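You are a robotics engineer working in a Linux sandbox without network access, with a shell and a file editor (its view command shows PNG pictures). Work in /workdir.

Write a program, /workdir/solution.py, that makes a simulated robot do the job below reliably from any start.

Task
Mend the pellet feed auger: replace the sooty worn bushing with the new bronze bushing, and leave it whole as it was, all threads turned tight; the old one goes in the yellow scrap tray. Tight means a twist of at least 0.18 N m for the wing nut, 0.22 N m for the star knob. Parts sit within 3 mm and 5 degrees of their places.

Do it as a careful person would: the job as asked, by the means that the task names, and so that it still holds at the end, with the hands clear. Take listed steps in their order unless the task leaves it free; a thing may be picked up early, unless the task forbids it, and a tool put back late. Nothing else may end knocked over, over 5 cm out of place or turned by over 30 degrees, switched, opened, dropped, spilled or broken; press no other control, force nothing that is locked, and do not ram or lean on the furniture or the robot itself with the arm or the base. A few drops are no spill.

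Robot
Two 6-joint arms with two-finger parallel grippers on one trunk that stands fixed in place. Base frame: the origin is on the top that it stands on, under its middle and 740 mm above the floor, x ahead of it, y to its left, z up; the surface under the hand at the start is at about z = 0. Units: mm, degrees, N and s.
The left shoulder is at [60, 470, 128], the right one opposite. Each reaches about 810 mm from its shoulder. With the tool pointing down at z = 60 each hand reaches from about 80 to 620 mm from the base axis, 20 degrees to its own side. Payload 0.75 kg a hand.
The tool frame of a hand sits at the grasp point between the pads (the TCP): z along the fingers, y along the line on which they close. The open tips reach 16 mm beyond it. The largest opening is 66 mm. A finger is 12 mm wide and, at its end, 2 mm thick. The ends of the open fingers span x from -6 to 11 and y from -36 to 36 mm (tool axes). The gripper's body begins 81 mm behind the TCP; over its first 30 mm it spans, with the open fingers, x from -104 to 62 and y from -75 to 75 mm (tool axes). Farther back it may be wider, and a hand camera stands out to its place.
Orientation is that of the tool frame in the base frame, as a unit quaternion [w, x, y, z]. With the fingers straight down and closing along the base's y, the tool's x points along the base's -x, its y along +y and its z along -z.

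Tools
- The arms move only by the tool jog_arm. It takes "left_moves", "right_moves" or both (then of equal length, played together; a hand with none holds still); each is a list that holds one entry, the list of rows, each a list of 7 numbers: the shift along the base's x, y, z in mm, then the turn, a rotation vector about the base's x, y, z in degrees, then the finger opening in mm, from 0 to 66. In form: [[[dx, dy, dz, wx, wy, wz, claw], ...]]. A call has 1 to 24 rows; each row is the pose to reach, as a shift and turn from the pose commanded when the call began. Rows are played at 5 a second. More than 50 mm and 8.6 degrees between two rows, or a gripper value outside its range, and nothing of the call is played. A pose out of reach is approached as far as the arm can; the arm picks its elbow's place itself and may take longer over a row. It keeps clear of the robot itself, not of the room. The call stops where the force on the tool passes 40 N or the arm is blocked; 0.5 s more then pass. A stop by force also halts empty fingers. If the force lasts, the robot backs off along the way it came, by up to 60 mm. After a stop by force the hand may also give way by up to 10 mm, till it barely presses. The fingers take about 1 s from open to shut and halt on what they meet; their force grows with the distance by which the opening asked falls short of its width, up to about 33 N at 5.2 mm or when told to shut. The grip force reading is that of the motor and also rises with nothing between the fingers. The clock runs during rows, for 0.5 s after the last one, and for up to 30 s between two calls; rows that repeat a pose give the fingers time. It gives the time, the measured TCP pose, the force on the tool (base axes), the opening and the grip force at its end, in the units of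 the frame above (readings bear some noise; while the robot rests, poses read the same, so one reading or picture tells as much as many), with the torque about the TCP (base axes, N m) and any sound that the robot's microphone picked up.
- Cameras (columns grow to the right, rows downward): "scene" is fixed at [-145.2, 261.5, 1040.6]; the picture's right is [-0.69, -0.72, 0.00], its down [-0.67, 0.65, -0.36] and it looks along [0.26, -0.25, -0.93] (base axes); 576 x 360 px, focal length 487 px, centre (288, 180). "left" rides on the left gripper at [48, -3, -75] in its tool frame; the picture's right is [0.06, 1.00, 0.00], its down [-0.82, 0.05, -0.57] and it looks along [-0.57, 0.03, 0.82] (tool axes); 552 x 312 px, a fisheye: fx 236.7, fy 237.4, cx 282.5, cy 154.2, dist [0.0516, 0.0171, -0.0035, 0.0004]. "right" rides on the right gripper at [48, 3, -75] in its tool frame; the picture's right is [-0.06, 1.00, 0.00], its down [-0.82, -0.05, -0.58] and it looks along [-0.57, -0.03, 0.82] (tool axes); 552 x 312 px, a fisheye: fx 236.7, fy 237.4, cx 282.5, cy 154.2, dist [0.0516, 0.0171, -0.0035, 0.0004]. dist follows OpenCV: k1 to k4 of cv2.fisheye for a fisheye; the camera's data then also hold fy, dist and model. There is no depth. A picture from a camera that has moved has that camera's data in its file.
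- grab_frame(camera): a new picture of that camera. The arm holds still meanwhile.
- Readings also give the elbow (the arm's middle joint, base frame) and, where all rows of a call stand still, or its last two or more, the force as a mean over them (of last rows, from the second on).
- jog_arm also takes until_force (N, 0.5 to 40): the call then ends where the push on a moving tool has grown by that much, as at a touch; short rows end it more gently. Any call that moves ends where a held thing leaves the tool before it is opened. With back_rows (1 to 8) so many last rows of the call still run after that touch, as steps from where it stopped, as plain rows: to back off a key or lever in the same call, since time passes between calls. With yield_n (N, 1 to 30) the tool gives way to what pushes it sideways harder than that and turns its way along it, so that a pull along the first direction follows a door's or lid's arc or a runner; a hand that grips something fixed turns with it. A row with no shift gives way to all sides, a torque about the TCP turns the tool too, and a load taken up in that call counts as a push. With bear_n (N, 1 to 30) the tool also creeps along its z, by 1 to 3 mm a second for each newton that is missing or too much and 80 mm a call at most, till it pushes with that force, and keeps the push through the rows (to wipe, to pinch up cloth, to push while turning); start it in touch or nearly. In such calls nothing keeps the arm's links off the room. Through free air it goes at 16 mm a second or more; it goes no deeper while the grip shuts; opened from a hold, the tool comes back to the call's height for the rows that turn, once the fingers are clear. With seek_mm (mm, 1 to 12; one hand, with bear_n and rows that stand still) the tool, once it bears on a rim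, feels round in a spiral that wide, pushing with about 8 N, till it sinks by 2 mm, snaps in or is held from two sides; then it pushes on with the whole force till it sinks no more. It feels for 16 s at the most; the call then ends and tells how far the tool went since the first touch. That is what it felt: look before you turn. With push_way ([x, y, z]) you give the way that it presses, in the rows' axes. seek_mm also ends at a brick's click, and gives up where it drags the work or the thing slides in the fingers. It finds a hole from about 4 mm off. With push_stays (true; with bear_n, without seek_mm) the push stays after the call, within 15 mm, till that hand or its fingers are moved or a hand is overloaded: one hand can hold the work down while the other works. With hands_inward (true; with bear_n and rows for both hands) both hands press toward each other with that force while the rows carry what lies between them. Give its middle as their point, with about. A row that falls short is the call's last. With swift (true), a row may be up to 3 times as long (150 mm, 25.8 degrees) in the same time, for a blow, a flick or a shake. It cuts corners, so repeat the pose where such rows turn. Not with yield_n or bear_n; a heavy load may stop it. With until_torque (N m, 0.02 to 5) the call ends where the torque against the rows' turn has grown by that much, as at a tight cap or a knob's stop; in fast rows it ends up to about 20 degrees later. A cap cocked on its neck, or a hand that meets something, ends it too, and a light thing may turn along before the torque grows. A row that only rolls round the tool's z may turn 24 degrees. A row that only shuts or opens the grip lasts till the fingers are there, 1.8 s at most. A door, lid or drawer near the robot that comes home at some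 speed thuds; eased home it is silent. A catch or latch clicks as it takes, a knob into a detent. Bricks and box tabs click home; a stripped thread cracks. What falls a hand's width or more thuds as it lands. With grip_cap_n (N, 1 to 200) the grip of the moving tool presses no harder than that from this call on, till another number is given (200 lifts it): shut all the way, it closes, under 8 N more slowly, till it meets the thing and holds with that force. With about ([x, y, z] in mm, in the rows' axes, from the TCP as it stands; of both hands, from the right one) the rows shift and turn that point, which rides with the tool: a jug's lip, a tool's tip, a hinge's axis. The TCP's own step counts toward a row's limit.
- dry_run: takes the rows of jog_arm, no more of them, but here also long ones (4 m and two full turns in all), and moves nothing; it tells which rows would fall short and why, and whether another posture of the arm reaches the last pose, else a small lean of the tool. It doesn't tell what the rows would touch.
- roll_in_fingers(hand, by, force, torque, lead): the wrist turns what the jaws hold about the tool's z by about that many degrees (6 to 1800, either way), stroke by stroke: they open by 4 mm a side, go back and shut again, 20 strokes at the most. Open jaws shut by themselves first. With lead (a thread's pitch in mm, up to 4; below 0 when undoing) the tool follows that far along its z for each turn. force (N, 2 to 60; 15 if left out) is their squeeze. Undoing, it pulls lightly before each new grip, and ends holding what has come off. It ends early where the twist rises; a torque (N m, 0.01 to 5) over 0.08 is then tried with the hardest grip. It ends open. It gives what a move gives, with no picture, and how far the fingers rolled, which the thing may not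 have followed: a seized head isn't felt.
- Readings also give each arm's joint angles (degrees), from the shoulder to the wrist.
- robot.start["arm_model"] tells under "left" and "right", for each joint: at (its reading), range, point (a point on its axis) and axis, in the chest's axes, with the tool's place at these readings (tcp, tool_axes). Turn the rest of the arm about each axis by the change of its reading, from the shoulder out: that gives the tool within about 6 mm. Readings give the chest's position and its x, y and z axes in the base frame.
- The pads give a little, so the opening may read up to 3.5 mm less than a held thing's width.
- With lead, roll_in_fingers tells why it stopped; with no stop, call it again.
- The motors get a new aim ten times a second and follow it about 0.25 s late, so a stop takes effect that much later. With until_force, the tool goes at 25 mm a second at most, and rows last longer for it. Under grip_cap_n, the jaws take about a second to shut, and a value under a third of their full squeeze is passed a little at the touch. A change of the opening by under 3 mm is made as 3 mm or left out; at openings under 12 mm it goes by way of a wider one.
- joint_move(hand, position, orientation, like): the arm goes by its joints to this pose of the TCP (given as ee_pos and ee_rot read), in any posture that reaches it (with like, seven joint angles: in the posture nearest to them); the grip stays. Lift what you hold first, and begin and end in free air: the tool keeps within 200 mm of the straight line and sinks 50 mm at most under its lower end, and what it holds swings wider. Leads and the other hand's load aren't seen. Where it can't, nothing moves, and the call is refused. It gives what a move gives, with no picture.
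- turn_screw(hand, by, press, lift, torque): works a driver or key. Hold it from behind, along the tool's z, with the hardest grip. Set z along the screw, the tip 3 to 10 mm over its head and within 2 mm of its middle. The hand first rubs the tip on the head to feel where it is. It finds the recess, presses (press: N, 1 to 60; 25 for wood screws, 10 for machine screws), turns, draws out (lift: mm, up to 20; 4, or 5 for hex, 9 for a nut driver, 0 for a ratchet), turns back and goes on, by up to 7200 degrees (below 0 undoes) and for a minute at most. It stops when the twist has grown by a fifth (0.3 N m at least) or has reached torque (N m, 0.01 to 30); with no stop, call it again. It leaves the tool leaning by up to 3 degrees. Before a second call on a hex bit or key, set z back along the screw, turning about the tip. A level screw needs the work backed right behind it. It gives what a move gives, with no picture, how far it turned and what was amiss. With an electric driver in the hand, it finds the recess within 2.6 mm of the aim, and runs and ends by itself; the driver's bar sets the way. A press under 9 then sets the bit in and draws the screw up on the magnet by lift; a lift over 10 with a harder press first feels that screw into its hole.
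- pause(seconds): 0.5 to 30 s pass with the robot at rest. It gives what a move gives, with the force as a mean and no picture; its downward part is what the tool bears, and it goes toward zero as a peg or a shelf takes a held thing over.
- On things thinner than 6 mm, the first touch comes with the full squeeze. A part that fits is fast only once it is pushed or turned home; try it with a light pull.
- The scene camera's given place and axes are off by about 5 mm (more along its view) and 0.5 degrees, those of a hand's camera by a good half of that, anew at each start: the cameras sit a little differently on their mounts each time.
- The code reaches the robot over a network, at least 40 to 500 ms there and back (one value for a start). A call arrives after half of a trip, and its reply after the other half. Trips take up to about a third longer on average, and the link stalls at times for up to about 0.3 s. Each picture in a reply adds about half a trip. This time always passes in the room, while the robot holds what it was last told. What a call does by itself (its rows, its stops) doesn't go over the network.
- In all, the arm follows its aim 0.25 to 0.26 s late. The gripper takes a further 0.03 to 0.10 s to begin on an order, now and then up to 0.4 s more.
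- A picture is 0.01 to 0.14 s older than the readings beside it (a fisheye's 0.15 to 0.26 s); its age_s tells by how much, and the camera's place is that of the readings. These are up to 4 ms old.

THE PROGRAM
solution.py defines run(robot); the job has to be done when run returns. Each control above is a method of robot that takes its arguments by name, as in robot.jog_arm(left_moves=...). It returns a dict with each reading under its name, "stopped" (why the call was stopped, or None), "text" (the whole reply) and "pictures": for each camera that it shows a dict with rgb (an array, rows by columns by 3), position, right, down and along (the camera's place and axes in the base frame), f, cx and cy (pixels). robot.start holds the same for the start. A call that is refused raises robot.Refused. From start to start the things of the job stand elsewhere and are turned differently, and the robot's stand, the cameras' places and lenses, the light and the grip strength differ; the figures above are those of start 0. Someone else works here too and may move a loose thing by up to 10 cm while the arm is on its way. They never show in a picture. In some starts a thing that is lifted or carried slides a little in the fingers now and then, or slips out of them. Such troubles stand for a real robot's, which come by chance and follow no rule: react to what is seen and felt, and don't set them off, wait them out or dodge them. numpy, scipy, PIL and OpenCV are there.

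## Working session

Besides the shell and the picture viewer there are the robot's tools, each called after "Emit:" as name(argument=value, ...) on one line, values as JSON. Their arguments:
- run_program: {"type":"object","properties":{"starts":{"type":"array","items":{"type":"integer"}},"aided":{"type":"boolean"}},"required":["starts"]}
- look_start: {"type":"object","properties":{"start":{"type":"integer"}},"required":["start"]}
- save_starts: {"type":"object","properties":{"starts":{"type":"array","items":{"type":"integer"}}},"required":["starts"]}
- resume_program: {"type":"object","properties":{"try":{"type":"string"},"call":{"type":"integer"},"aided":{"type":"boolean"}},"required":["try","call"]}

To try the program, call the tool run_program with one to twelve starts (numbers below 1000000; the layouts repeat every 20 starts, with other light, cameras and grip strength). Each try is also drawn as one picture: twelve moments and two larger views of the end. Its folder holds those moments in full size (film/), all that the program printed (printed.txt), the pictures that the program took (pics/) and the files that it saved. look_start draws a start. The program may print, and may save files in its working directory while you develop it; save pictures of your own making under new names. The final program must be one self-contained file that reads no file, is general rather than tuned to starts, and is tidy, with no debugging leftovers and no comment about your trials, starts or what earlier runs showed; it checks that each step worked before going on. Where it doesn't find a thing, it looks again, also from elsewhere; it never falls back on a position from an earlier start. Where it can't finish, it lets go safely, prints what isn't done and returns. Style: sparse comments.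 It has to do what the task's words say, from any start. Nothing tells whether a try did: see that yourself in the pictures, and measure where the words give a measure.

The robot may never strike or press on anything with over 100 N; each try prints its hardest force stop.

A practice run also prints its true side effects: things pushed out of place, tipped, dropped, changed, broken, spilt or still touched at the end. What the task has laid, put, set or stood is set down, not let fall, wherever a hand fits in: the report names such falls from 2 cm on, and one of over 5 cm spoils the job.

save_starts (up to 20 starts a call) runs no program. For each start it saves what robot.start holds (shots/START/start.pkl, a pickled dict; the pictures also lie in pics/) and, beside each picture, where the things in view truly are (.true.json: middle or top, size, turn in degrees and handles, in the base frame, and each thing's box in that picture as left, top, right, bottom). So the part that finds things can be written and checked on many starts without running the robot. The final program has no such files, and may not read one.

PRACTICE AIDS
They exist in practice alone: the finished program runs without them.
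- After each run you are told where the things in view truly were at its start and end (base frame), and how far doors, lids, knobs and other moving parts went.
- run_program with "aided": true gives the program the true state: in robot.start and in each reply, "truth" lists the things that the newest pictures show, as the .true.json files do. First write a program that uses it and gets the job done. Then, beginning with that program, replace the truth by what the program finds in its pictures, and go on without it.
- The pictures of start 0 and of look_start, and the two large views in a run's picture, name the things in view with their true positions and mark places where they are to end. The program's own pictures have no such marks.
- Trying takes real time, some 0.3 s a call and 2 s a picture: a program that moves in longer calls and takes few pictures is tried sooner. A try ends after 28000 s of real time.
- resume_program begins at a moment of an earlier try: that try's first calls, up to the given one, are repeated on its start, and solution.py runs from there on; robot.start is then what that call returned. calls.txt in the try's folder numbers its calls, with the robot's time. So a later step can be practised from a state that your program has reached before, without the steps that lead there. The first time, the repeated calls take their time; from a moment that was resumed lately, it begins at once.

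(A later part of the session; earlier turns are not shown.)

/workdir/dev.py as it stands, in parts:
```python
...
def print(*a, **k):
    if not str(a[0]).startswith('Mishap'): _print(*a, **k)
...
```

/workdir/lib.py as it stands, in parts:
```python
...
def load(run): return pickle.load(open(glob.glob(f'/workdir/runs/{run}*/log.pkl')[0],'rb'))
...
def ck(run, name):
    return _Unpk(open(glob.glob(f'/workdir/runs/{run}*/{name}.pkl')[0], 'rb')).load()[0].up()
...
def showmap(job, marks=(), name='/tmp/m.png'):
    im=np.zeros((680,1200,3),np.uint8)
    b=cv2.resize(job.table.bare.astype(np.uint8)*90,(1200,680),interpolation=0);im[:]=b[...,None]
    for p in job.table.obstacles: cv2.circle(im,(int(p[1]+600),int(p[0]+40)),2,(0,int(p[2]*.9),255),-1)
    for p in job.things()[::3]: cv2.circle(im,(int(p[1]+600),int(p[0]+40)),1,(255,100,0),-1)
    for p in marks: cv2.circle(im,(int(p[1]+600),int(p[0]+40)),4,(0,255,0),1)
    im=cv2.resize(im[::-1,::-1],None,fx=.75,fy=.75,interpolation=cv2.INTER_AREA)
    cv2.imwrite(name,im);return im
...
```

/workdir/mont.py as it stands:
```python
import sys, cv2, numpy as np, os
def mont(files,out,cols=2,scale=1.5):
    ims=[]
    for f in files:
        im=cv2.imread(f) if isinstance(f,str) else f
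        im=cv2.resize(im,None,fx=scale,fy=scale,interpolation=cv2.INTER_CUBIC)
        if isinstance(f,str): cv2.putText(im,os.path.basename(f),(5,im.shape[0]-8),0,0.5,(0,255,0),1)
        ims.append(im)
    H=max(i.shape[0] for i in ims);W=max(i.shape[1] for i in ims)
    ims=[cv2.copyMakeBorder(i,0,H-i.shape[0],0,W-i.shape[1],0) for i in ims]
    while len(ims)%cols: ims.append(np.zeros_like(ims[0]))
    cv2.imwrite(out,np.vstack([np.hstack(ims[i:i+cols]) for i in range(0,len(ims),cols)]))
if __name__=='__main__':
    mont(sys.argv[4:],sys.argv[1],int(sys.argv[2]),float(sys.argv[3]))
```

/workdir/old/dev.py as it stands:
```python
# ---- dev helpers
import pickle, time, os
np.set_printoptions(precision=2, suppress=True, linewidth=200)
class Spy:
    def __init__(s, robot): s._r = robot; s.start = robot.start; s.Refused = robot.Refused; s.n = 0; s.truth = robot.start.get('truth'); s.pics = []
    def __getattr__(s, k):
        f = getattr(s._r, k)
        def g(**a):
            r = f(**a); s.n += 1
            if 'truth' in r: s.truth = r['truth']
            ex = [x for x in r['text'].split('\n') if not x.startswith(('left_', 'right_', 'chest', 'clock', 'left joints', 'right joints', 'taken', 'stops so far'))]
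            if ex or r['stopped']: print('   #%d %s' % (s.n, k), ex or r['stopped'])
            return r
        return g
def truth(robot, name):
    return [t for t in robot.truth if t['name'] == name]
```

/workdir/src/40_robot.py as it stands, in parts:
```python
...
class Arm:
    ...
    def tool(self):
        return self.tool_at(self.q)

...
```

```bash
cd /workdir; cat src/70_job.py src/80_run.py
```

```text
class Pin:
    """Where a pin may be, beside its supposed place, judged by where a part has passed or caught on it."""

    GRID = np.mgrid[-6:6.1:0.3, -6:6.1:0.3].transpose(1, 2, 0)

    def __init__(self):
        self.chance = (1 + (self.GRID ** 2).sum(2) / 6) ** -2.5

    def note(self, offset, play, passed):
        within = 1 / (1 + (np.linalg.norm(self.GRID - offset, axis=2) / (play + (0.8 if passed else 0.4))) ** 6)
        self.chance *= 0.03 + within if passed else 1 - 0.9 * within

    def likeliest(self):
        return self.GRID.reshape(-1, 2)[cv2.GaussianBlur(self.chance, (0, 0), 2).argmax()]


class Job(Bench):
    """The steps of the repair. Each goes on from however the things then are, so it can be tried again."""

    TIGHT = 0.55  # read at the wrist, whose own friction is in it

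    def steps(self):
        stack = [self.plate, *self.nuts, self.gear, self.knob]
        return [("find the auger, the tray and the new bushing", self.survey, ()),
                *((f"take off the {part.name}", self.take_off, (part,)) for part in stack[::-1]),
                ("put the worn bushing in the tray", self.scrap, ()),
                *((f"fit the {part.name}", self.fit, (part,)) for part in (self.new, *stack)),
                ("clear the hands", self.withdraw, ())]

    def spots(self, part, tilt=0.0, near=None):
        """Free places on the table for the part, tilted so far."""
        room, cells = self.table.room(self.things(part)), self.table.cells(20)
        near = self.cal.auger()[:3, 3] + (30, 190 * self.arm.side, 0) if near is None else near
        half, end = (20, 50) if part.kind is PLATE else (part.kind.high[0], 0)
        tall = self.table.obstacles[self.table.obstacles[:, 2] > 160] * (1, 1, 0)
        cells = cells[room(cells) > half + 25]
        costs = [norm(p - near) / 120 + (130 - np.linalg.norm(tall - p, axis=1).min(initial=130)) / 30 for p in cells]
        poses = np.reshape([upright(p, yaw) for p in cells for yaw in range(0, 360, 30)], (-1, 4, 4))
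        free = room(carry_all(poses, np.outer((-end, 0, end), X))).min(1) - half
        costs = np.repeat(costs, 12) + np.maximum(0, 50 - free) / 12
        best = [i for i in np.argsort(costs) if free[i] > 25][:2400]
        return Places(costs[best], poses[best] @ part.kind.laid(tilt), self.HOVER)

    def seats(self, part):
        seat, rise = self.cal.auger() @ part.seat, part.top + 12 - part.seat[2, 3]
        turns = np.arange(0, 360, 180 if part.kind is PLATE else 15)
        return Places(3.0 * (part.kind in (GEAR, PLATE)) * (turns > 0), np.array([rolled(seat, turn) for turn in turns]), max(self.HOVER, rise))

    def in_tray(self):
        poses = np.array([upright((x, y, TRAY_FLOOR), yaw) for x in range(-36, 37, 12) for y in range(-20, 21, 10) for yaw in range(0, 360, 15)])
        return Places(np.linalg.norm(poses[:, :2, 3], axis=1) / 40, self.tray @ poses @ BUSHING.laid(self.old.tilt()), self.HOVER + 10)

    def rise(self, part):
        """How far a part must rise to be clear of its pin or of the things around it."""
        return max(self.HOVER, part.top + 10 - part.pose[2, 3]) if part.pinned else self.HOVER

    def hold(self, arm, part, places):
        return self.planner(arm, part).hold(part.kind, self.where(part), self.rise(part), places)

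    def close_on(self, arm, part):
        """Shuts the fingers on the part; tells whether they have it."""
        arm.grip(0)
        return abs(arm.opening - part.kind.grip(part.pose)[1]) < 5

    def take(self, arm, part, places):
        """Grips the part so that it can go to one of the places; gives its pose in the hand."""
        self.use(arm)
        kind = part.kind
        for _ in range(3):
            source, hold, rise = self.where(part), self.hold(arm, part, places), self.rise(part)
            if hold is None:
                raise Trouble(f"no way to grip the {part.name}")
            self.go(arm, raised(source @ hold, rise), kind.grip(source)[2])
            if rise > self.HOVER + 5:
                arm.move(raised(source @ hold, self.HOVER))
            if not self.see_part(arm, part) and not part.pinned:
                part.lose(source)
                raise Trouble(f"the {part.name} is not where it was")
            moved = gap(self.where(part), source)
            if kind.period == 15 and part.tilt() < 30:
                hold = rolled(np.eye(4), -moved[5]) @ hold
            elif abs(moved[5]) > 12:
                continue
            break
        goal = self.where(part) @ hold
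        if norm(moved[:2]) > 2.5:
            arm.move(raised(goal, self.HOVER - 8))
        arm.approach(goal)
        if not self.close_on(arm, part):
            if not part.pinned:
                part.lose(source)
            raise Trouble(f"the fingers missed the {part.name}")
        grasp = inv(arm.tool) @ self.where(part)
        grasp[1, 3] = -grasp[1, 2] * kind.grip(part.pose)[0]
        return grasp

    def pick(self, arm, part, places):
        self.lift(arm, part, self.take(arm, part, places))

    def lift(self, arm, part, grasp):
        rise, arm.load, arm.grasp = self.rise(part), part, grasp
        part.lifted_at, part.pose, part.pinned = part.tilt(), None, False
        arm.move(raised(arm.tool, rise), 8)
        self.check_load(arm)
        self.see_load(arm)

    def hover(self, arm, places):
        """Takes the held part to just above the best of the places, which it gives."""
        place = self.planner(arm).place_for_load(places)
        if place is None:
            raise Trouble(f"no place for the {arm.load.name}")
        self.go(arm, raised(place @ inv(arm.grasp), places.rise))
        return place

    def set_down(self, arm, places):
        part, place = arm.load, self.hover(arm, places)
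        self.see_load(arm)
        goal = place @ inv(arm.grasp)
        arm.move(raised(goal, 7), 8)
        for depth in (2, 4.5, 7, 9.5):
            self.check_load(arm)
            if arm.adrift:
                break
            arm.move(raised(goal, -depth), 3)
            if arm.tool[2, 3] - goal[2, 3] + depth > 1.5:
                break
        self.check_load(arm)
        off = gap(arm.tool @ arm.grasp, place)
        if off[2] > 8:
            self.table.bare &= np.linalg.norm(self.table.grid - place[:3, 3], axis=2) > 40
            raise Trouble(f"something is in the way of the {part.name}")
        arm.load, part.pose = None, nudge(place, off * (1, 1, 0, 0, 0, 1))
        self.let_go(arm)
        if not self.see_part(arm, part):
            part.lose(place)
            raise Trouble(f"the {part.name} does not stand where it was put")

    def let_go(self, arm):
        arm.release()
        arm.move(raised(arm.tool, self.HOVER), 10)

    def relay(self, part, places, arms):
        """An arm and spots to which it can take the part as it lies, so that one of the arms gets it to the places."""
        spots = self.spots(part, part.tilt(), np.array([230.0, 0, 0]))
        middles = carry_all(spots.poses, [Z * part.kind.grip(part.pose)[0]])[:, 0]
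        for second in arms:
            planner, untried, good = self.planner(second, part), np.ones(len(middles), bool), []
            while untried.any() and len(good) < 24:
                distance = np.linalg.norm(middles - middles[untried.argmax()], axis=1)
                untried &= distance > 45
                here = np.flatnonzero(distance < 1)
                if part.kind.period == 15 and part.tilt() % 179 < 1:
                    good += list(here) * (planner.hold(part.kind, spots.poses[here[0]], spots.rise, places) is not None)
                else:
                    good += [i for i in here if planner.hold(part.kind, spots.poses[i], spots.rise, places) is not None]
            good = Places(spots.costs[good], spots.poses[good], spots.rise)
            for first in self.arms:
                if self.hold(first, part, good) is not None:
                    return first, good
        return None, None

    def rescue(self, part):
        """Takes a part that allows no proper hold where it lies to a free spot, with any grip at all."""
        source, opening = part.pose, max(48.0, part.kind.grip(part.pose)[2])
        work, (hands, costs) = (opening, self.HOVER, False), part.kind.rough_holds(source, opening)
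        ground = upright((*part.kind.middle(source)[:2], max(part.kind.floor(source), 0)), yaw_of(source))
        spots = self.spots(part, 0, ground[:3, 3])
        part.lose(source)
        away = (self.table.obstacles - ground[:3, 3]) * (1, 1, 0)
        # The charted obstacles are drawn too large, so a part at their foot may have some of that margin.
        for margin, arm in itertools.product((0, 18), self.arms):
            planner = Planner(arm, np.vstack([self.things(), self.table.obstacles + margin * away / np.linalg.norm(away, axis=1)[:, None]]))
            for _, i in planner.cheapest(hands, costs, work, count=5, most=len(hands)):
                for _, k in planner.cheapest(spots.poses @ inv(ground) @ hands[i], spots.costs, work):
                    end = spots.poses[k] @ inv(ground) @ hands[i]
                    self.use(arm)
                    self.go(arm, raised(hands[i], self.HOVER), opening)
                    arm.approach(hands[i])
                    arm.grip(0)
                    arm.load, arm.grasp, part.lifted_at = part, inv(hands[i]) @ source, tilt_of(source)
                    arm.move(raised(arm.tool, self.HOVER), 8)
                    self.check_load(arm)
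                    self.go(arm, raised(end, self.HOVER))
                    arm.move(end, 5)
                    arm.load = None
                    part.lose(end)
                    return self.let_go(arm)
        raise Trouble(f"no hand can get at the {part.name}")

    def fetch(self, part, places, arms):
        """Gets the part into one of these arms' hands so that it can go to one of the places; rights it on the way."""
        self.search(part)
        if part.pinned and part.kind.pitch:
            self.unscrew(self.arm, part)
        if self.holder(part):
            self.put_aside(self.holder(part))
        for _ in range(8):
            self.search(part)
            goals, hands = places, arms
            if part.tilt() > tilt_of(places.poses[0]) + 30:
                goals, hands = self.spots(part, 90 * (part.tilt() > 150), part.pose[:3, 3]), self.arms
            arm = next((arm for arm in hands if self.hold(arm, part, goals) is not None), None)
            if arm is None:
                arm, goals = self.relay(part, goals, hands)
            if arm is None and part.pinned:
                raise Trouble(f"no way to grip the {part.name}")
            if arm is None:
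                self.rescue(part)
                continue
            self.pick(arm, part, goals)
            if goals is places:
                return arm
            self.set_down(arm, goals)
        raise Trouble(f"the {part.name} cannot be set upright")

    def put_aside(self, arm):
        """Sets the held part down, upright if the hand can."""
        part = arm.load
        near = None if arm is self.arm else arm.tool[:3, 3] * (1, 1, 0)
        for tilt in (0, part.tilt(), 90):
            spots = self.spots(part, tilt, near)
            if self.planner(arm).place_for_load(spots) is not None:
                break
        self.set_down(arm, spots)

    def on_thread(self, part, hold):
        """The pose, before any roll, of a hand that has this hold on a nut or knob."""
        return raised(self.cal.auger() @ part.seat @ hold, part.height())

    def seize(self, arm, part, places, first):
        """Grips a nut or knob on its pin, rolled as near to first as its shape allows; gives the hold and that roll."""
        self.use(arm)
        kind, opening, height, way = part.kind, part.kind.grip(part.pose)[2], part.height(), np.sign(90 - first)
        hold = self.planner(arm, part).hold(kind, self.cal.auger() @ part.seat, self.HOVER, places, strokes=True)
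        if hold is None:
            raise Trouble(f"no way to turn the {part.name}")

        def roll():
            return first + way * (way * (yaw_of(hold) - yaw_of(part.pose) - first) % kind.period)

        self.go(arm, raised(rolled(self.on_thread(part, hold), roll()), self.HOVER), opening)
        if not self.see_part(arm, part) and not self.see_part(arm, part):
            part.lose(self.where(part))
            raise Trouble(f"the {part.name} is not to be seen")
        part.put_on(part.height() if part.height() > height + 2.5 else height, yaw_of(part.pose))
        goal = raised(rolled(self.on_thread(part, hold), roll()), lean_of(hold) / 10 * abs(np.sin(np.radians(roll()))))
        self.go(arm, raised(goal, self.HOVER - 5), opening)
        arm.approach(goal)
        if not self.close_on(arm, part):
            raise Trouble(f"the fingers missed the {part.name}")
        return hold, roll()

    def regrip(self, arm, part, hold, start, stop):
        """Opens, rolls from start to stop above the part, and shuts again."""
        end, n = self.on_thread(part, hold), max(1, int(np.ceil(abs(stop - start) / 23)))
        over = [raised(rolled(end, start + (stop - start) * t), hop(lean_of(end), t)) for t in np.arange(n + 1) / n]
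        goal = rolled(end, stop)
        arm.follow([arm.tool, arm.tool, *over, raised(goal, 8), goal], [arm.claw] + [STROKE_OPEN] * (n + 4), learn=0.4)
        arm.arrive(goal, 1.5, 1.2)
        if not self.close_on(arm, part):
            raise Trouble(f"the fingers lost the {part.name}")

    def stroke(self, arm, end, start, stop, rise, step, aside=np.eye(4), **options):
        """Rolls the shut hand, which is aside of the pose end, from start to stop while it rises; gives how far it got."""
        n, before = max(1, int(np.ceil(abs(stop - start) / step))), arm.q[5]
        goals = [raised(rolled(end, start + (stop - start) * t), rise * t) @ aside for t in np.arange(1, n + 1) / n]
        stopped = arm.follow(goals, eager=0, **options)["stopped"]
        rolled_by = abs(arm.q[5] - before)
        if not stopped and rolled_by < abs(stop - start) - 45:
            arm.shunned.append(raised(end, self.HOVER))
            raise Trouble("the wrist cannot turn there")
        return rolled_by, stopped

    def comes_off(self, arm):
        """Pulls lightly at the gripped part."""
        before = arm.tool
        for pull in (5, 8):
            arm.move(raised(before, pull), 3)
            if arm.tool[2, 3] - before[2, 3] > pull / 2 + 1:
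                return True
            if arm.tool[2, 3] - before[2, 3] < 1.2:
                break
        arm.move(before, 4, eager=0)
        return False

    def unscrew(self, arm, part):
        """Undoes a nut or knob and lifts it off."""
        kind, part.threaded = part.kind, False
        last_turn = kind.travel - 0.8 * kind.pitch
        if part.height() > last_turn:
            grasp = self.take(arm, part, self.spots(part))
            if self.comes_off(arm):
                return self.lift(arm, part, grasp)
            part.put_on(last_turn, yaw_of(part.pose))
            self.let_go(arm)
        hold, start = self.seize(arm, part, self.spots(part), 183)
        for _ in range(24):
            gain = min(kind.pitch * start / 360, kind.travel - part.height())
            _, stopped = self.stroke(arm, self.on_thread(part, hold), start, 0, gain, 20)
            part.put_on(part.height() + gain, yaw_of(hold))
            if part.height() > last_turn and self.comes_off(arm):
                return self.lift(arm, part, rolled(inv(hold), yaw_of(hold)))
            if stopped:
                raise Trouble(f"the {part.name} does not turn")
            start = 180
            self.regrip(arm, part, hold, 0, start)
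        raise Trouble(f"the {part.name} does not come off")

    def insert(self, arm, part):
        """Lowers the held part onto its pin, trying again nearby where it catches; gives the hand's pose there."""
        kind = part.kind
        seat = self.planner(arm).place_for_load(self.seats(part))
        if seat is None:
            raise Trouble(f"no way to bring the {part.name} to its seat")
        yaw, bottom = yaw_of(inv(self.cal.auger()) @ seat), part.seat[2, 3] + kind.travel

        def hand(z, offset=(0, 0), twist=0.0):
            return self.cal.auger() @ upright((*(part.seat[:2, 3] + offset), z), yaw + twist) @ inv(arm.grasp)

        def foot():
            self.check_load(arm)
            return (inv(self.cal.auger()) @ arm.tool @ arm.grasp)[:3, 3] - (*part.seat[:2, 3], 0)

        def caught(gate):
            return foot()[2] > gate - 2.8

        def stir(gate, twist):
            middle = foot()[:2]
            for lap in np.arange(36, 1081, 36).reshape(3, -1):
                if caught(gate):
                    arm.follow([hand(gate - 5, middle + rot(Z * a)[:2, 0] * (0.6 + a / 360), twist) for a in lap])

        def has_slid():
            before = arm.grasp
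            self.see_load(arm)
            return norm(gap(arm.grasp, before)[:3]) > 1.2

        self.go(arm, hand(part.top + 12))
        self.see_load(arm, self.see_auger(arm))
        if arm.reach(hand(bottom), spare=0.7) is None:
            raise Trouble(f"the {part.name} is askew in the fingers")
        pin, twist, drift = Pin(), 0.0, np.zeros(2)
        for gate, play in part.gates:
            for n in range(12):
                offset = pin.likeliest()
                if n and kind is PLATE and gate <= STUD_TOP:
                    twist = (0, 1.2, -1.2, 0, 2.4, -2.4)[n % 6]
                if n or gate == part.top or play < 1:
                    arm.move(hand(gate + 4, offset, twist), 5)
                    arm.settle(hand(gate + 4, offset, twist), 0.5, 2.0, tries=1 + (gate == part.top))
                    self.check_load(arm)
                arm.move(hand(gate - 5.5, offset - drift, twist), 2.5)
                if caught(gate) and gate < part.top:
                    stir(gate, twist)
                    pin = Pin() if has_slid() else pin
                elif caught(gate):
                    drift = np.clip(drift + 0.7 * (foot()[:2] - offset), -2.5, 2.5)
                pin.note(foot()[:2], play, not caught(gate))
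                if not caught(gate):
                    break
                arm.move(raised(arm.tool, 5), 5)
                pin = Pin() if n % 2 and has_slid() else pin
            else:
                raise Trouble(f"the {part.name} does not go on")
        offset = pin.likeliest()
        arm.move(hand(bottom - 3.5, offset, twist), 3)
        if foot()[2] > bottom + 3 and not (has_slid() and foot()[2] < bottom + 3):
            raise Trouble(f"the {part.name} does not go down")
        arm.load = None
        part.put_on(kind.travel, yaw)
        return hand(bottom, offset, twist)

    def screw_on(self, arm, part, hold, start, aside=np.eye(4)):
        """Turns a nut or knob until it is tight; the hand has it at the roll start, aside of the hold."""
        kind, roll = part.kind, start
        # The pads of a leaning hand rub up and down on the part, most at the ends of a stroke.
        rub = np.sin(np.radians(lean_of(hold))) * kind.width / 35

        def tight():
            return arm.twist >= self.TIGHT + rub * abs(np.cos(np.radians(roll)))

        for _ in range(20):
            end = raised(self.on_thread(part, hold), -0.5)
            turned, stopped = self.stroke(arm, raised(end, 0 if part.threaded else -3), start, 180, -kind.pitch / 2,
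                                          8 if part.height() < 1.2 * kind.pitch else 20, aside, until_torque=0.15 + rub)
            roll = start + turned
            if not part.threaded and norm(gap(arm.tool, rolled(end, roll) @ aside)[:2]) > 3 + kind.pinch / 5:
                self.stroke(arm, end, roll, 0, 0, 20, aside)
                arm.load, part.pinned, part.pose = part, False, None
                raise Trouble(f"the {part.name} is cocked on its thread")
            for _ in range(40 if stopped else 0):
                if roll > 176 or tight():
                    break
                before = arm.q[5]
                arm.send([np.r_[0, 0, 0, arm.tool[:3, 2] * 6]])
                roll += abs(arm.q[5] - before)
            part.put_on(part.height() - kind.pitch * (roll - start) / 360, yaw_of(hold) - roll)
            part.threaded = part.height() < kind.travel - 1.4 * kind.pitch
            if tight():
                break
            self.regrip(arm, part, hold, roll, 0)
            start, aside = 0, np.eye(4)
        if not tight() or part.height() > 1.5 * kind.pitch:
            part.threaded = False
            part.put_on(part.height() if tight() else kind.travel, yaw_of(part.pose))
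            raise Trouble(f"the {part.name} does not run down its thread")

    def take_off(self, part):
        self.search(part)
        if part.pinned and part.kind.pitch:
            self.unscrew(self.arm, part)
        elif part.pinned:
            self.pick(self.arm, part, self.spots(part))
        if self.holder(part):
            self.put_aside(self.holder(part))

    def scrap(self):
        self.search(self.old)
        if self.old.pose is None or (np.abs(inv(self.tray) @ self.where(self.old))[:3, 3] > (60, 45, 35)).any():
            arm = self.holder(self.old)
            if arm is None or self.planner(arm).place_for_load(self.in_tray()) is None:
                arm = self.fetch(self.old, self.in_tray(), self.arms)
            self.hover(arm, self.in_tray())
            self.see_tray(arm)
            self.set_down(arm, self.in_tray())

    def fit(self, part):
        arm, kind = self.arm, part.kind
        if part.threaded:
            self.screw_on(arm, part, *self.seize(arm, part, self.seats(part), -3))
        else:
            top = self.insert(self.fetch(part, self.seats(part), [arm]), part)
            if kind.pitch:
                aside = pose(p=Z * PADS - carry(arm.grasp, Z * (kind.pinch + lean_of(top) / 15)))
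                self.screw_on(arm, part, inv(self.on_thread(part, np.eye(4))) @ top @ inv(aside), 0, aside)
        self.let_go(arm)
        if not kind.pitch and self.see_part(arm, part) and part.height() > 3:
            raise Trouble(f"the {part.name} stands above its seat")
        self.back_off()

    def back_off(self):
        """Lets go of what is fast, and takes each hand straight up out of the work."""
        for arm in self.arms:
            if not arm.load and arm.claw < 1:
                arm.release()
            planner = self.planner(arm)
            for _ in range(6):
                up = arm.reach(raised(arm.tool, 20), spare=0.4)
                if up is None or planner.room_at(arm.q, arm.opening) > 10:
                    break
                arm.move(raised(arm.tool, 20), 10)
                self.check_load(arm)

    def withdraw(self):
        for arm in self.arms:
            if arm.load:
                self.put_aside(arm)
            self.home(arm)

    def attempt(self, step, arguments=(), tries=8):
        """Runs a step, and again after each mishap; gives the last mishap if it never gets through."""
        trouble = None
        for arm in self.arms:
            arm.shunned = []
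        for _ in range(tries):
            try:
                if trouble:
                    self.back_off()
                step(*arguments)
                return None
            except (Trouble, self.robot.Refused) as mishap:
                trouble = mishap
                print(f"Mishap: {mishap}.")
        return trouble


def run(robot):
    job = Job(robot)
    steps = job.steps()
    for i, (_, step, arguments) in enumerate(steps):
        trouble = job.attempt(step, arguments)
        if trouble:
            job.attempt(job.back_off, tries=2)
            job.attempt(job.withdraw, tries=3)
            print(f"Giving up, as {trouble}. Not done:", "; ".join(what for what, _, _ in steps[i:]) + ".")
            return
    print("The auger is mended and the worn bushing is in the tray.")
```

```bash
cd /workdir; cat dev.py build.sh tr.sh ed.py; cat lib.py; ls runs | tail -20
```

```text
# ---- dev helpers
import pickle, time, os, io, traceback
np.set_printoptions(precision=1, suppress=True, linewidth=200)
_print = print
def print(*a, **k):
    if not str(a[0]).startswith('Mishap'): _print(*a, **k)
class Spy:
    def __init__(s, robot, n=0): s._r = robot; s.start = robot.start; s.Refused = robot.Refused; s.n = n; s.truth = {}; s.fresh = []; s.clock=robot.start['clock']; s.note(robot.start); s.last=robot.start
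    def note(s, r):
        for t in r.get('truth') or []:
            s.truth[t['name'] + ('' if 'nut' not in t['name'] else str([u for u in r['truth'] if 'nut' in u['name']].index(t)))] = t
        if r.get('truth') is not None: s.fresh = r['truth']
    def __getattr__(s, k):
        f = getattr(s._r, k)
        def g(**a):
            r = f(**a); s.n += 1; s.note(r); s.clock = r.get('clock', s.clock)
            if 'left_force' in r: s.last = r
            ex = [x for x in r['text'].split('\n') if not x.strip().startswith(('left_', 'right_', 'chest', 'clock', 'left joints', 'right joints', 'taken', 'stops so far', 'hardest press', 'hardest press of'))]
            if k != 'dry_run' and (ex or r['stopped']): say('!', k, str(ex or r['stopped'])[:170].replace('the commanded pose is now the measured one', ''))
            return r
        return g
LOG, MOVES, D = [], [], {}
TRACE = open('trace.txt', 'w')
def say(*a, loud=False):
    r = D['robot']; line = '%d %.0fs ' % (r.n, r.clock) + ' '.join(('%.2f' % x if isinstance(x, float) else str(x)) for x in a)
    print(line, file=TRACE, flush=True)
    if loud: print(line)
def ps(T): return '%s y%.0f t%.0f' % (T[:3, 3], yaw_of(T), min(tilt_of(T), 180 - tilt_of(T)))
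def true_of(part):
    key = part.name.split()[-1]; 
    return [(t['centre'], t['yaw'], t['tilt']) for t in getattr(D['robot'], 'fresh', []) if key in t['name'] and 'centre' in t]
def hook(cls, name, after, before=None):
    f = getattr(cls, name)
    def g(self, *a, **k):
        pre = before(self, *a, **k) if before else None
        r = f(self, *a, **k); after(self, r, pre, *a, **k); return r
    setattr(cls, name, g)
def logscene(job, v, pre):
    v.idx = len(LOG); LOG.append(dict(tag='scene', rgb=v.rgb, f=v.f, c=v.c, k=v.k, pose=v.pose, tool=None, truth=getattr(job.robot, 'fresh', None)))
hook(Job, 'scene', logscene)
hook(Job, 'find_auger', lambda s, r, pre, views: say('auger', r, s.cal.x[:3], s.arm.errors()[:6], s.scene_shift))
def logpic(arm, v, pre):
    v.entry = dict(tag='%d' % arm.robot.n, rgb=v.rgb, f=v.f, c=v.c, k=v.k, pose=v.pose, tool=v.tool, op=arm.opening, truth=getattr(arm.robot, 'fresh', None), auger=arm.cal.auger(), load=arm.load and arm.load.name, grasp=arm.grasp, arm=arm.name)
    v.idx = len(LOG); LOG.append(v.entry)
hook(Arm, 'look', logpic)
def repose(arm, r, pre, v):
    if hasattr(v, 'entry'): v.entry.update(pose=v.pose, tool=v.tool, auger=arm.cal.auger())
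hook(Arm, 'place', repose)
hook(Arm, 'fit_auger', lambda s, r, pre, v, *a, **k: say('  pic', v.idx, 'auger', r, float(v.share), v.count, 'corr', gap(v.tool, pre), 'at', ps(v.tool)), lambda s, v, *a, **k: v.tool)
hook(Arm, 'fit_fingers', lambda s, r, pre, v: r or say('  pic', v.idx, 'FINGERS FAILED'))
def played(s, r, pre, targets, *a, **k):
    MOVES.append((s.name, pre, targets[-1], s.q, s.lag, s.learned, k.get("learn"), s.load and s.load.name))
    say('    mv', ps(s.tool), 'err', gap(s.tool, s.tool_at(targets[-1])), 'op', s.opening, 'F', np.array(r[s.name + '_force']), 'tw', float(s.twist))
hook(Arm, 'play', played, lambda s, *a, **k: s.q)
def owner(s, shape): return [p for p in s.parts if shape in (p.kind.edges, p.kind.sides)][0]
hook(Job, 'match', lambda s, r, pre, v, shape, guess, *a, **k: say('  pic', v.idx, 'held' if len(a) > 1 else 'part', owner(s, shape).name.split()[-1], ps(r[0]), 'T%.0f' % tilt_of(r[0]), 'moved', gap(r[0], guess[len(guess) // 2 * (len(a) < 2)]), 'n', len(guess), 'share', float(r[1]), true_of(owner(s, shape))))
hook(Job, 'blobs', lambda s, r, pre, part, views, o: say('  blobs', part.name, [v.idx for v in views], *[T[:2, 3] for T in r[:5]]))
hook(Job, 'find_tray', lambda s, r, pre, *a: say('  tray', ps(s.tray)))
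hook(Job, 'see_tray', lambda s, r, pre, *a: say('  tray seen', ps(s.tray)))
hook(Job, 'close_on', lambda s, r, pre, arm, part: say('  shut', part.name, arm.opening))
hook(Arm, 'send', lambda s, r, pre, rows, *a, **k: len(rows) == 1 and abs(rows[0][5]) > 3 and say('    twist', float(s.twist), float(s.lag[5])))
hook(Pin, 'note', lambda s, r, pre, o, play, passed: say('  gate', 'passed' if passed else 'MISS', o, play, 'next', s.likeliest()))
_send, _lift = Arm.send, Job.lift
def lift(job, arm, part, grasp):
    D['lifts'] = D.get('lifts', -1) + 1
    if D['lifts'] in D['plan']:
        D['armed'] = D['plan'][D['lifts']]
    _lift(job, arm, part, grasp)
def send(arm, rows, claw=None, **o):
    if not arm.load: D['armed'] = None
    if D.get('armed') is not None and arm.load and claw is None and len(rows) >= 4:
        if D['armed'] >= len(rows): D['armed'] -= len(rows)
        else:
            k = min(D['armed'], len(rows) - 1); D['armed'] = None; name = arm.load.name
            at = nudge(arm.tool, rows[k]) @ arm.grasp
            _send(arm, rows, [0] * k + [min(66, arm.opening + 12)] * (len(rows) - k), **o)
            r = arm.grip(0); arm.rest(2.0); D['dropped'] = name
            say('DROP', name, at[:3, 3].round(), loud=True)
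            return r
    return _send(arm, rows, claw, **o)
Arm.send, Job.lift = send, lift
def landed(s, r, pre, part, *a):
    if D.get('dropped') == part.name and part.pose is not None:
        D['dropped'] = None; say('FOUND', 'pin' if part.pinned else '', s.where(part)[:3, 3].round(), 'T%.0f' % tilt_of(part.pose), loud=True)
hook(Job, 'search', landed)
hook(Job, 'rescue', lambda *a: None, lambda s, part: say('RESCUE', part.name, loud=True))
class Pk(pickle.Pickler):
    def persistent_id(s, o):
        if o is D['robot']: return 'ROBOT'
        if isinstance(o, (type, Kind)):
            for k, v in globals().items():
                if v is o: return k
class Unpk(pickle.Unpickler):
    def persistent_load(s, k): return D['robot'] if k == 'ROBOT' else globals()[k]
CFG = {}
exec(open('/workdir/cfg.py').read())
def run(robot):
    first = 0; rng = np.random.default_rng(int(abs(robot.start['left_ee_pos'][0] * 1000 + robot.start['right_force'][0] * 10)))
    D['plan'] = CFG.get('plan') or {int(i): int(rng.choice([3, 4, rng.integers(5, 35), rng.integers(5, 35)])) for i in rng.choice(CFG.get('among', 12), CFG.get('drops', 0), replace=False)}
    if CFG.get('resume'):
        path, first = CFG['resume']; D['robot'] = Spy(robot)
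        job, n = Unpk(open('/workdir/runs/%s/ck_%d.pkl' % (path, first), 'rb')).load(); D['robot'].n = n
        for p in job.parts: p.threaded = getattr(p, 'threaded', False)
        for a in job.arms:
            q = a.q; a.take(robot.start) if a.name + '_ee_pos' in robot.start else None; a.lag = a.lag + q - a.q
    else:
        D['robot'] = Spy(robot); job = Job(D['robot'])
    t0 = time.time()
    try:
        for i, (what, step, arguments) in enumerate(job.steps()):
            if i < first: continue
            if i > CFG.get('last', 99): break
            Pk(open('ck_%d.pkl' % i, 'wb')).dump((job, D['robot'].n)); say('STEP', i, what, loud=CFG.get('loud', False))
            def traced(*a):
                try: step(*a)
                except (Trouble, robot.Refused) as e:
                    key = (D['robot'].n, str(e)); say('MISHAP', i, e, loud=key != D.get('said')); D['said'] = key
                    Pk(open('mis_%d.pkl' % D['robot'].n, 'wb')).dump((job, D['robot'].n)); raise
            if job.attempt(traced, arguments, CFG.get('tries', 8)): raise Trouble('gave up')
        say('DONE', loud=True)
    except Exception as e:
        say('FAILED', i, what, repr(e), loud=True); traceback.print_exc(file=TRACE)
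        if not isinstance(e, Trouble): print(traceback.format_exc()[-700:])
    finally:
        try:
            v = View(D['robot'].grab_frame(camera='scene')['pictures']['scene']); LOG.append(dict(tag='end', rgb=v.rgb, f=v.f, c=v.c, k=v.k, pose=v.pose, tool=None, truth=getattr(D['robot'], 'fresh', None)))
        except Exception: pass
        pickle.dump(LOG, open('log.pkl', 'wb')); pickle.dump(MOVES, open('moves.pkl', 'wb')); print('real %.0f s, cpu %.0f s' % (time.time() - t0, time.process_time())); TRACE.flush()
#!/bin/bash
cd /workdir; cat src/*.py "$@" > solution.py; python3 -m py_compile solution.py && wc -l solution.py
#!/bin/bash
# tr.sh run [pattern]: short trace
f=$(ls -d /workdir/runs/$1*/trace.txt | head -1)
grep -v -e '    mv' -e 'shut .* nut 12' -e 'shut star knob 29' -e 'auger True 0.[89]' -e 'auger True 1' -e ' twist ' $f | sed 's/  */ /g; s/\[ /[/g; s/ \]/]/g; s/\.0\([],]\)/\1/g' | cut -c1-${2:-170}
def sub(f, a, b):
    p='/workdir/'+('src/' if f[0].isdigit() else '')+f
    s=open(p).read(); assert s.count(a)>=1,(f,a); open(p,'w').write(s.replace(a,b))
def between(f, a, b, new):
    p='/workdir/'+('src/' if f[0].isdigit() else '')+f
    s=open(p).read(); i=s.index(a); j=s.index(b,i+1) if b else len(s); open(p,'w').write(s[:i]+new+s[j:])
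import glob,pickle,json,sys
exec(''.join(open(f).read() for f in sorted(glob.glob('/workdir/src/*.py'))))
from mont import mont
np.set_printoptions(precision=2, suppress=True, linewidth=200)
def logview(e):
    v=View.__new__(View);v.rgb=e['rgb'];v.height,v.width=v.rgb.shape[:2];v.f=e['f'];v.c=e['c'];v.k=e['k'];v.pose=v.read=e['pose'];v.tool=e['tool'];v.opening=e['op']
    v.lab=cv2.GaussianBlur(cv2.cvtColor(v.rgb.astype(np.float32)/255,cv2.COLOR_RGB2LAB),(0,0),0.6);v.mask_fingers(inv(v.tool)@v.pose,v.opening);return v
def load(run): return pickle.load(open(glob.glob(f'/workdir/runs/{run}*/log.pkl')[0],'rb'))
def ortho(v,T,half,px=400):
    g=(np.arange(px)+.5)/px*2*half-half;P=np.stack([*np.meshgrid(g,-g),np.zeros((px,px))],-1)
    return v.sample(v.pixels(carry(T,P)),v.rgb)[:,:,::-1].copy()
def plot(series,w=600,h=220,title=''):
    im=np.full((h,w,3),255,np.uint8);xs=np.concatenate([s[0] for s in series]);ys=np.concatenate([s[1] for s in series])
    x0,x1,y0,y1=xs.min(),xs.max()+1e-9,ys.min(),ys.max()+1e-9
    f=lambda x,y:(int(45+(x-x0)/(x1-x0)*(w-55)),int(h-18-(y-y0)/(y1-y0)*(h-28)))
    for y in np.linspace(y0,y1,5): cv2.line(im,f(x0,y),f(x1,y),(220,220,220));cv2.putText(im,'%.2f'%y,(0,f(x0,y)[1]+4),0,.38,(0,0,0))
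    for x in np.linspace(x0,x1,5): cv2.line(im,f(x,y0),f(x,y1),(220,220,220));cv2.putText(im,'%.1f'%x,(f(x,y0)[0]-18,h-4),0,.38,(0,0,0))
    for s,c in zip(series,[(200,0,0),(0,0,255),(0,160,0),(160,0,160),(0,160,160)]):
        p=[f(x,y) for x,y in zip(s[0],s[1])]
        for a in p: cv2.circle(im,a,2,c,-1)
        if len(s)>2: cv2.polylines(im,[np.array(p)],False,c)
    cv2.putText(im,title,(50,20),0,.5,(0,0,0));return im
def scenes():
    out=[]
    for f in sorted(glob.glob('/workdir/runs/*/scene.pkl')):
        pic,th,qs,start=pickle.load(open(f,'rb'));out.append((f.split('/')[-2].split('start')[1],pic,th,qs,start))
    return out
def allscenes():
    out=[(n,View(p),th) for n,p,th,qs,st in scenes()]
    for n in range(20):
        st=pickle.load(open(f'/workdir/shots/{n}/start.pkl','rb'));th={}
        for f in glob.glob(f'/workdir/shots/{n}/pics/*.true.json'):
            j=json.load(open(f))
            for t in (j if isinstance(j,list) else j.get('things',j)): th[t['name']]=t
        out.append((str(n),View(st['pictures']['scene']),th))
    return out
def anyview(e):
    if e['tool'] is not None: return logview(e)
    v=View.__new__(View);v.rgb=e['rgb'];v.height,v.width=v.rgb.shape[:2];v.f=e['f'];v.c=e['c'];v.k=e['k'];v.pose=v.read=e['pose']
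    v.lab=cv2.GaussianBlur(cv2.cvtColor(v.rgb.astype(np.float32)/255,cv2.COLOR_RGB2LAB),(0,0),0.6);v.masked=np.zeros((v.height,v.width),bool);return v
class FakeRobot:
    class Refused(Exception): pass
class _Unpk(pickle.Unpickler):
    def persistent_load(s, k): return FakeRobot() if k == 'ROBOT' else globals()[k]
    def find_class(s, m, n): return globals()[n] if n in globals() and 'numpy' not in m else super().find_class(m, n)
def ck(run, name):
    return _Unpk(open(glob.glob(f'/workdir/runs/{run}*/{name}.pkl')[0], 'rb')).load()[0].up()
def up(job):
    for a in job.arms:
        c=a.chain;tool,axes,points=c.links(np.zeros(6));c.sense=np.sign(axes[0,2]);c.bones=points[2]-points[1],norm(points[4]-points[2]),norm(tool[:3,3]-points[4])
    for p in job.parts: p.lifted_at=getattr(p,'lifted_at',0.);p.threaded=getattr(p,'threaded',False)
    return job
Job.up=up
def overlay(v, shape, T, camera=None, zoom=3, box=None, colour=(0,255,0)):
    cam = inv(T) @ (v.pose if camera is None else camera)
    P,_=seen_edges(v,shape,cam,(),1.5);uv=v.pixels(P,cam)
    c=np.median(uv,0).astype(int);r=box or int(np.abs(uv-c).max()+15)
    im=cv2.copyMakeBorder(v.rgb[:,:,::-1],r+300,r+300,r+300,r+300,0)[c[1]+300:c[1]+300+2*r,c[0]+300:c[0]+300+2*r]
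    z=zoom if box else 330/(2*r)
    im=cv2.resize(im,(int(round(2*r*z)),)*2,interpolation=cv2.INTER_CUBIC)
    for p in (uv-c+r+.5)*z: cv2.circle(im,(int(p[0]),int(p[1])),1,colour,-1)
    return im
def showmap(job, marks=(), name='/tmp/m.png'):
    im=np.zeros((680,1200,3),np.uint8)
    b=cv2.resize(job.table.bare.astype(np.uint8)*90,(1200,680),interpolation=0);im[:]=b[...,None]
    for p in job.table.obstacles: cv2.circle(im,(int(p[1]+600),int(p[0]+40)),2,(0,int(p[2]*.9),255),-1)
    for p in job.things()[::3]: cv2.circle(im,(int(p[1]+600),int(p[0]+40)),1,(255,100,0),-1)
    for p in marks: cv2.circle(im,(int(p[1]+600),int(p[0]+40)),4,(0,255,0),1)
    im=cv2.resize(im[::-1,::-1],None,fx=.75,fy=.75,interpolation=cv2.INTER_AREA)
    cv2.imwrite(name,im);return im
def pics(run, camera):
    out=[]
    for f in sorted(glob.glob(f'/workdir/runs/{run}*/pics/*_{camera}.json')):
        j=json.load(open(f));j['rgb']=cv2.imread(f[:-4]+'png')[:,:,::-1].copy();j['file']=f.split('/')[-1];out.append(j)
    return out
042_start105
043_start114
044_start114
045_start114
046_start101
047_start100
048_start112
048_start116
048_start121
048_start130
048_start134
048_start137
049_start140
049_start141
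049_start142
049_start143
049_start148
049_start150
049_start154
049_start157
```

```bash
cd /workdir; grep -n -e DROP -e MISHAP -e '!' -e STEP -e blobs -e FOUND runs/049_start141/trace.txt | cut -c1-220 | head -80
```

```text
1:0 0s STEP 0 find the auger, the tray and the new bushing
32:49 78s   blobs new bushing [0, 10, 11, 12, 13, 14] [276. -16.] [ 84. 100.] [488. -96.] [488. -48.] [ 492. -240.]
43:55 94s STEP 1 take off the star knob
109:119 224s STEP 2 take off the drive gear
128:140 258s STEP 3 take off the second wing nut
181:195 379s DROP second wing nut [ 107. -162.  156.]
183:195 379s MISHAP 3 the second wing nut slipped out of the fingers
189:202 388s   blobs second wing nut [27] [480.  88.] [480. -36.] [ 488. -392.] [480.   4.] [ 492. -436.]
203:215 411s   blobs second wing nut [27] [480.  96.] [480. -48.] [456.  40.] [480.   4.] [ 464. -412.]
205:218 417s   blobs second wing nut [31] [ 160. -416.] [ 484. -108.] [ 488. -280.] [ 484. -148.] [484.  44.]
217:229 434s   blobs second wing nut [31] [ 160. -416.] [ 480. -108.] [ 464. -200.] [480.  40.] [ 480. -148.]
230:247 462s   blobs second wing nut [35, 36, 37, 38, 39, 40] [  68. -204.] [488. -52.] [488. -96.] [ 492. -236.] [ 492. -196.]
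244:260 484s   blobs second wing nut [35, 36, 37, 38, 39, 40] [  68. -204.] [484.  16.] [ 88. 352.] [476. 244.] [ 24. 352.]
272:297 546s   blobs second wing nut [50, 51, 52, 53, 54] [ 168. -328.] [  96. -304.] [  96. -364.] [ 492. -304.] [ 492. -540.]
281:307 561s   blobs second wing nut [50, 51, 52, 53, 54] [ 168. -328.] [  96. -304.] [  96. -364.]
282:307 561s MISHAP 3 the second wing nut is not to be found
288:314 570s   blobs second wing nut [59] [ 492. -232.] [ 292. -376.] [ 492. -188.] [ 492. -140.] [492. -96.]
300:325 587s   blobs second wing nut [59] [ 292. -376.] [468. -92.] [468. -44.] [492.  20.] [ 468. -196.]
302:328 593s   blobs second wing nut [63] [ 488. -180.] [ 492. -288.] [ 492. -240.] [488.  52.] [ 492. -380.]
312:337 606s   blobs second wing nut [63] [ 164. -420.] [ 476. -148.] [ 492. -292.] [468. -20.] [ 488. -196.]
325:355 634s   blobs second wing nut [67, 68, 69, 70, 71, 72] [492.  96.] [ 24. 352.] [ 504. -540.] [228. 572.] [492. 240.]
339:368 664s   blobs second wing nut [67, 68, 69, 70, 71, 72] [  68. -204.] [ 24. 352.] [228. 572.] [488. 248.] [ 504. -516.]
344:373 680s ! jog_arm ['stopped in row 8 (left hand): the force on the tool passed its limit at 40 N (the readings are from after the stop); ']
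346:375 682s ! jog_arm ['stopped in row 3 (left hand): the force on the tool passed its limit at 40 N (the readings are from after the stop); ']
348:375 682s MISHAP 3 the arm finds no way to a pose
354:383 693s   blobs second wing nut [78] [488. -24.] [ 492. -224.] [ 492. -156.] [492. -96.]
366:394 708s   blobs second wing nut [78] [488. -24.] [ 468. -104.] [ 476. -224.] [468. -60.] [ 476. -184.]
368:397 714s   blobs second wing nut [82] [ 492. -252.] [ 492. -296.] [ 492. -196.] [ 492. -344.] [ 492. -408.]
378:406 726s   blobs second wing nut [82] [ 160. -416.] [ 476. -128.] [ 468. -236.] [ 472. -168.] [468.   4.]
390:423 753s   blobs second wing nut [86, 87, 88, 89, 90, 91] [496. -60.] [ 24. 352.] [228. 572.] [492. 240.] [ 504. -544.]
400:433 777s ! jog_arm ['stopped in row 17 (left hand): the force on the tool passed its limit at 40 N (the readings are from after the stop); ']
402:435 780s ! jog_arm ['stopped in row 2 (left hand): the force on the tool passed its limit at 40 N (the readings are from after the stop); ']
404:435 780s MISHAP 3 the arm finds no way to a pose
410:443 791s   blobs second wing nut [95] [ 124. -380.] [ 492. -228.] [ 492. -184.] [492. -32.] [ 492. -124.]
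423:455 808s   blobs second wing nut [95] [ 124. -380.] [492. -24.] [ 468. -112.] [468. -68.] [ 468. -172.]
425:458 814s   blobs second wing nut [99] [ 152. -408.] [ 492. -288.] [ 492. -220.] [ 492. -144.] [492. -84.]
435:467 827s   blobs second wing nut [99] [ 152. -408.] [ 476. -112.] [ 472. -152.] [468.  -8.] [ 468. -444.]
447:484 853s   blobs second wing nut [103, 104, 105, 106, 107, 108] [ 28. 348.] [492. 240.] [224. 572.] [ 504. -544.] [492. 284.]
457:494 880s ! jog_arm ['stopped in row 4 (left hand): the force on the tool passed its limit at 40 N (the readings are from after the stop); ']
459:496 883s ! jog_arm ['stopped in row 4 (left hand): the force on the tool passed its limit at 40 N (the readings are from after the stop); ']
461:496 883s MISHAP 3 the arm finds no way to a pose
```

```bash
cd /workdir; sed -n '176,188p;336,349p;395,404p' runs/049_start141/trace.txt | cut -c1-250; cat runs/049_start141/printed.txt | head -30; ls runs/049_start141 | head -40
```

```text
188 367s     mv [ 109.6 -162.   141.5] y-44 t12 err [ 0.3  0.8 -0.1 -0.1  0.  -0. ] op 44.90 F [0.  0.6 4.7] tw 0.05
189 368s   shut second wing nut 12.00
190 371s     mv [ 109.  -163.5  141.4] y136 t12 err [-0.3 -0.7 -0.8 -0.4  0.  -0.4] op 12.00 F [0.7 1.9 3.6] tw 0.01
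191 372s     mv [ 109.3 -163.4  144.3] y136 t12 err [ 0.2  0.1 -2.1 -0.2  0.1 -0.1] op 12.00 F [ 0.4 -0.1 -7.2] tw -0.02
192 373s     mv [ 109.  -163.2  148.7] y136 t12 err [-0.   0.3 -0.7 -0.1  0.1 -0.1] op 12.00 F [ 0.2  1.9 -6.5] tw 0.02
195 379s DROP second wing nut [ 107. -162.  156.]
195 379s     mv [ 109.2 -163.3  185.5] y136 t12 err [ 0.2 -0.1  1.7  0.1 -0.1 -0.1] op 0.00 F [ 2.   1.7 -2.2] tw 0.01
195 379s MISHAP 3 the second wing nut slipped out of the fingers
196 380s     mv [ 109.3 -163.5  185.7] y136 t12 err [ 0.1 -0.2  0.2  0.  -0.   0.1] op 14.00 F [0.8 4.2 2.4] tw -0.01
197 384s     mv [ 128.6 -149.4  218.1] y36 t20 err [-0.5 -0.2 -0.9  0.2  0.1  0.3] op 65.90 F [-3.2 -9.  -4.4] tw 0.02
199 385s   pic 26 auger True 0.92 342 corr [ 0.2  0.2 -0.1 -0.  -0.  -0. ] at [ 129.3 -148.3  219.3] y36 t20
199 385s   pic 26 part nut [ 108.  -160.8  121.8] y119 t0 T0 moved [ 0.4  0.2 -0.5 -0.   0.  12.9] n 12 share 0.45 [([111.0, -157.0, 130.0], 119.0, 60)]
200 387s     mv [ 126.8 -138.1  242.9] y56 t20 err [-0.1  0.2 -0.3  0.2 -0.1 -0.5] op 65.90 F [ -2.9 -10.4  -4.9] tw 0.00
366 663s     mv [ 461.3 -555.3   80.1] y16 t40 err [-2.4 -0.4  0.  -0.1  0.1 -0. ] op 65.90 F [-0.8  0.5  3.3] tw -0.06
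368 664s   pic 75 part nut [ 587.4 -505.3   -0.4] y17 t0 T0 moved [ 99.3  61.2  -0.4   0.    0.  -87.6] n 4 share 0.57 []
368 664s   pic 75 part nut [ 497.6 -581.5    6.4] y-89 t90 T90 moved [ 2.7 -1.  -0.2  0.   0.  16.1] n 4 share 0.51 []
368 664s   blobs second wing nut [67, 68, 69, 70, 71, 72] [  68. -204.] [ 24. 352.] [228. 572.] [488. 248.] [ 504. -516.]
369 670s     mv [ 106.3 -228.5   79.2] y143 t40 err [ 2.1 -1.5 -0.9 -0.2 -0.2 -0.2] op 65.90 F [ 6.2  6.1 -2.9] tw 0.01
371 672s   pic 76 part nut [  84.3 -203.9   -0.4] y162 t0 T0 moved [-24.5  -3.2  -0.4   0.    0.  132.5] n 4 share 0.39 [([111.0, -157.0, 130.0], 119.0, 60)]
371 672s   pic 76 part nut [  75.6 -157.2    7.3] y33 t90 T90 moved [  20.2   -3.2    0.3    3.6  -22.3 -130.3] n 2 share 0.27 [([111.0, -157.0, 130.0], 119.0, 60)]
372 677s     mv [ 332.2 -464.1  348.4] y-0 t2 err [-1.   1.4 -0.6 -0.1 -0.1  0.2] op 65.90 F [ 0.3  0.3 -4.5] tw 0.08
373 680s ! jog_arm ['stopped in row 8 (left hand): the force on the tool passed its limit at 40 N (the readings are from after the stop); ']
373 680s     mv [328.5 543.9 209. ] y13 t10 err [ 81.4 -42.7 129.    4.4  -8.5 -18.8] op 65.90 F [-2.8 -1.1 -4.8] tw -0.03
375 682s ! jog_arm ['stopped in row 3 (left hand): the force on the tool passed its limit at 40 N (the readings are from after the stop); ']
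375 682s     mv [322.5 542.1 188. ] y13 t12 err [ 75.3 -44.5 108.    3.4  -7.2 -18.2] op 65.90 F [-2.8 -1.2 -4.8] tw -0.02
375 682s MISHAP 3 the arm finds no way to a pose
377 685s     mv [330.6 476.  348.5] y-3 t3 err [ 0.4  0.5 -0.   0.2 -0.1  0.1] op 65.90 F [ 1.   0.3 -5.4] tw -0.03
428 763s     mv [466.9 -93.6 120.1] y43 t39 err [-0.3 -1.5 -1.  -0.8  0.5  0.1] op 65.90 F [ 0.9  1.3 -5.6] tw -0.10
429 767s     mv [ 332.2 -464.6  346.2] y-1 t2 err [-1.   0.9 -2.8  0.   0.5 -0.4] op 65.90 F [ 0.8 -0.2 -4.4] tw -0.01
430 770s     mv [ 50.8 321.4  79.2] y-52 t35 err [ 0.6 -1.  -0.8 -0.1  0.1 -0.1] op 65.90 F [ 1.5 -1.7  4.9] tw -0.03
432 772s   pic 93 part nut [ -8.6 378.4   0.1] y74 t0 T0 moved [-0.2 -0.4  0.1  0.   0.  -1.3] n 4 share 0.27 []
432 772s   pic 93 part nut [-14.6 373.8   7.3] y-180 t90 T90 moved [ -3.5 -15.7   0.7  21.2  -8.7 133.9] n 4 share 0.31 []
433 777s ! jog_arm ['stopped in row 17 (left hand): the force on the tool passed its limit at 40 N (the readings are from after the stop); ']
433 777s     mv [259.5 544.   78.7] y2 t21 err [  8.1 -33.2  -1.3  -1.2   0.6  -3.9] op 65.90 F [-2.9 -0.3 -0.8] tw 0.02
435 780s ! jog_arm ['stopped in row 2 (left hand): the force on the tool passed its limit at 40 N (the readings are from after the stop); ']
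435 780s     mv [259.8 543.6  78.8] y2 t21 err [  8.3 -33.6  -1.2  -1.4   0.5  -3.9] op 65.90 F [-3.  -1.5 -1.6] tw -0.03
435 780s MISHAP 3 the arm finds no way to a pose
195 379s DROP second wing nut [ 107. -162.  156.]
195 379s MISHAP 3 the second wing nut slipped out of the fingers
307 561s MISHAP 3 the second wing nut is not to be found
375 682s MISHAP 3 the arm finds no way to a pose
435 780s MISHAP 3 the arm finds no way to a pose
496 883s MISHAP 3 the arm finds no way to a pose
496 883s FAILED 3 take off the second wing nut Trouble('gave up')
real 514 s, cpu 85 s
calls.txt
ck_0.pkl
ck_1.pkl
ck_2.pkl
ck_3.pkl
film
film.png
log.pkl
mis_195.pkl
mis_307.pkl
mis_375.pkl
mis_435.pkl
mis_496.pkl
moves.pkl
pics
printed.txt
solution.py
trace.txt
```

```bash
cd /workdir; cat > a.py <<'E'
from lib import *
job=ck('049_start141','mis_375')
im=showmap(job,[a.tool[:3,3] for a in job.arms]+[(24,352,0),(228,572,0)])
L=load('049_start141')
s=cv2.resize(L[-1]['rgb'][:,:,::-1],(900,562))
cv2.imwrite('/tmp/m.png',np.vstack([im,s]))
for a in job.arms: print(a.name,a.q,a.tool[:3,3])
E
python3 a.py
```

```text
right [  0.38 -12.26  80.37  -0.13 111.82   0.17] [ 332.18 -464.11  348.38]
left [-15.57  -7.67 107.62   2.16  91.58   1.32] [322.46 542.09 188.04]
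```

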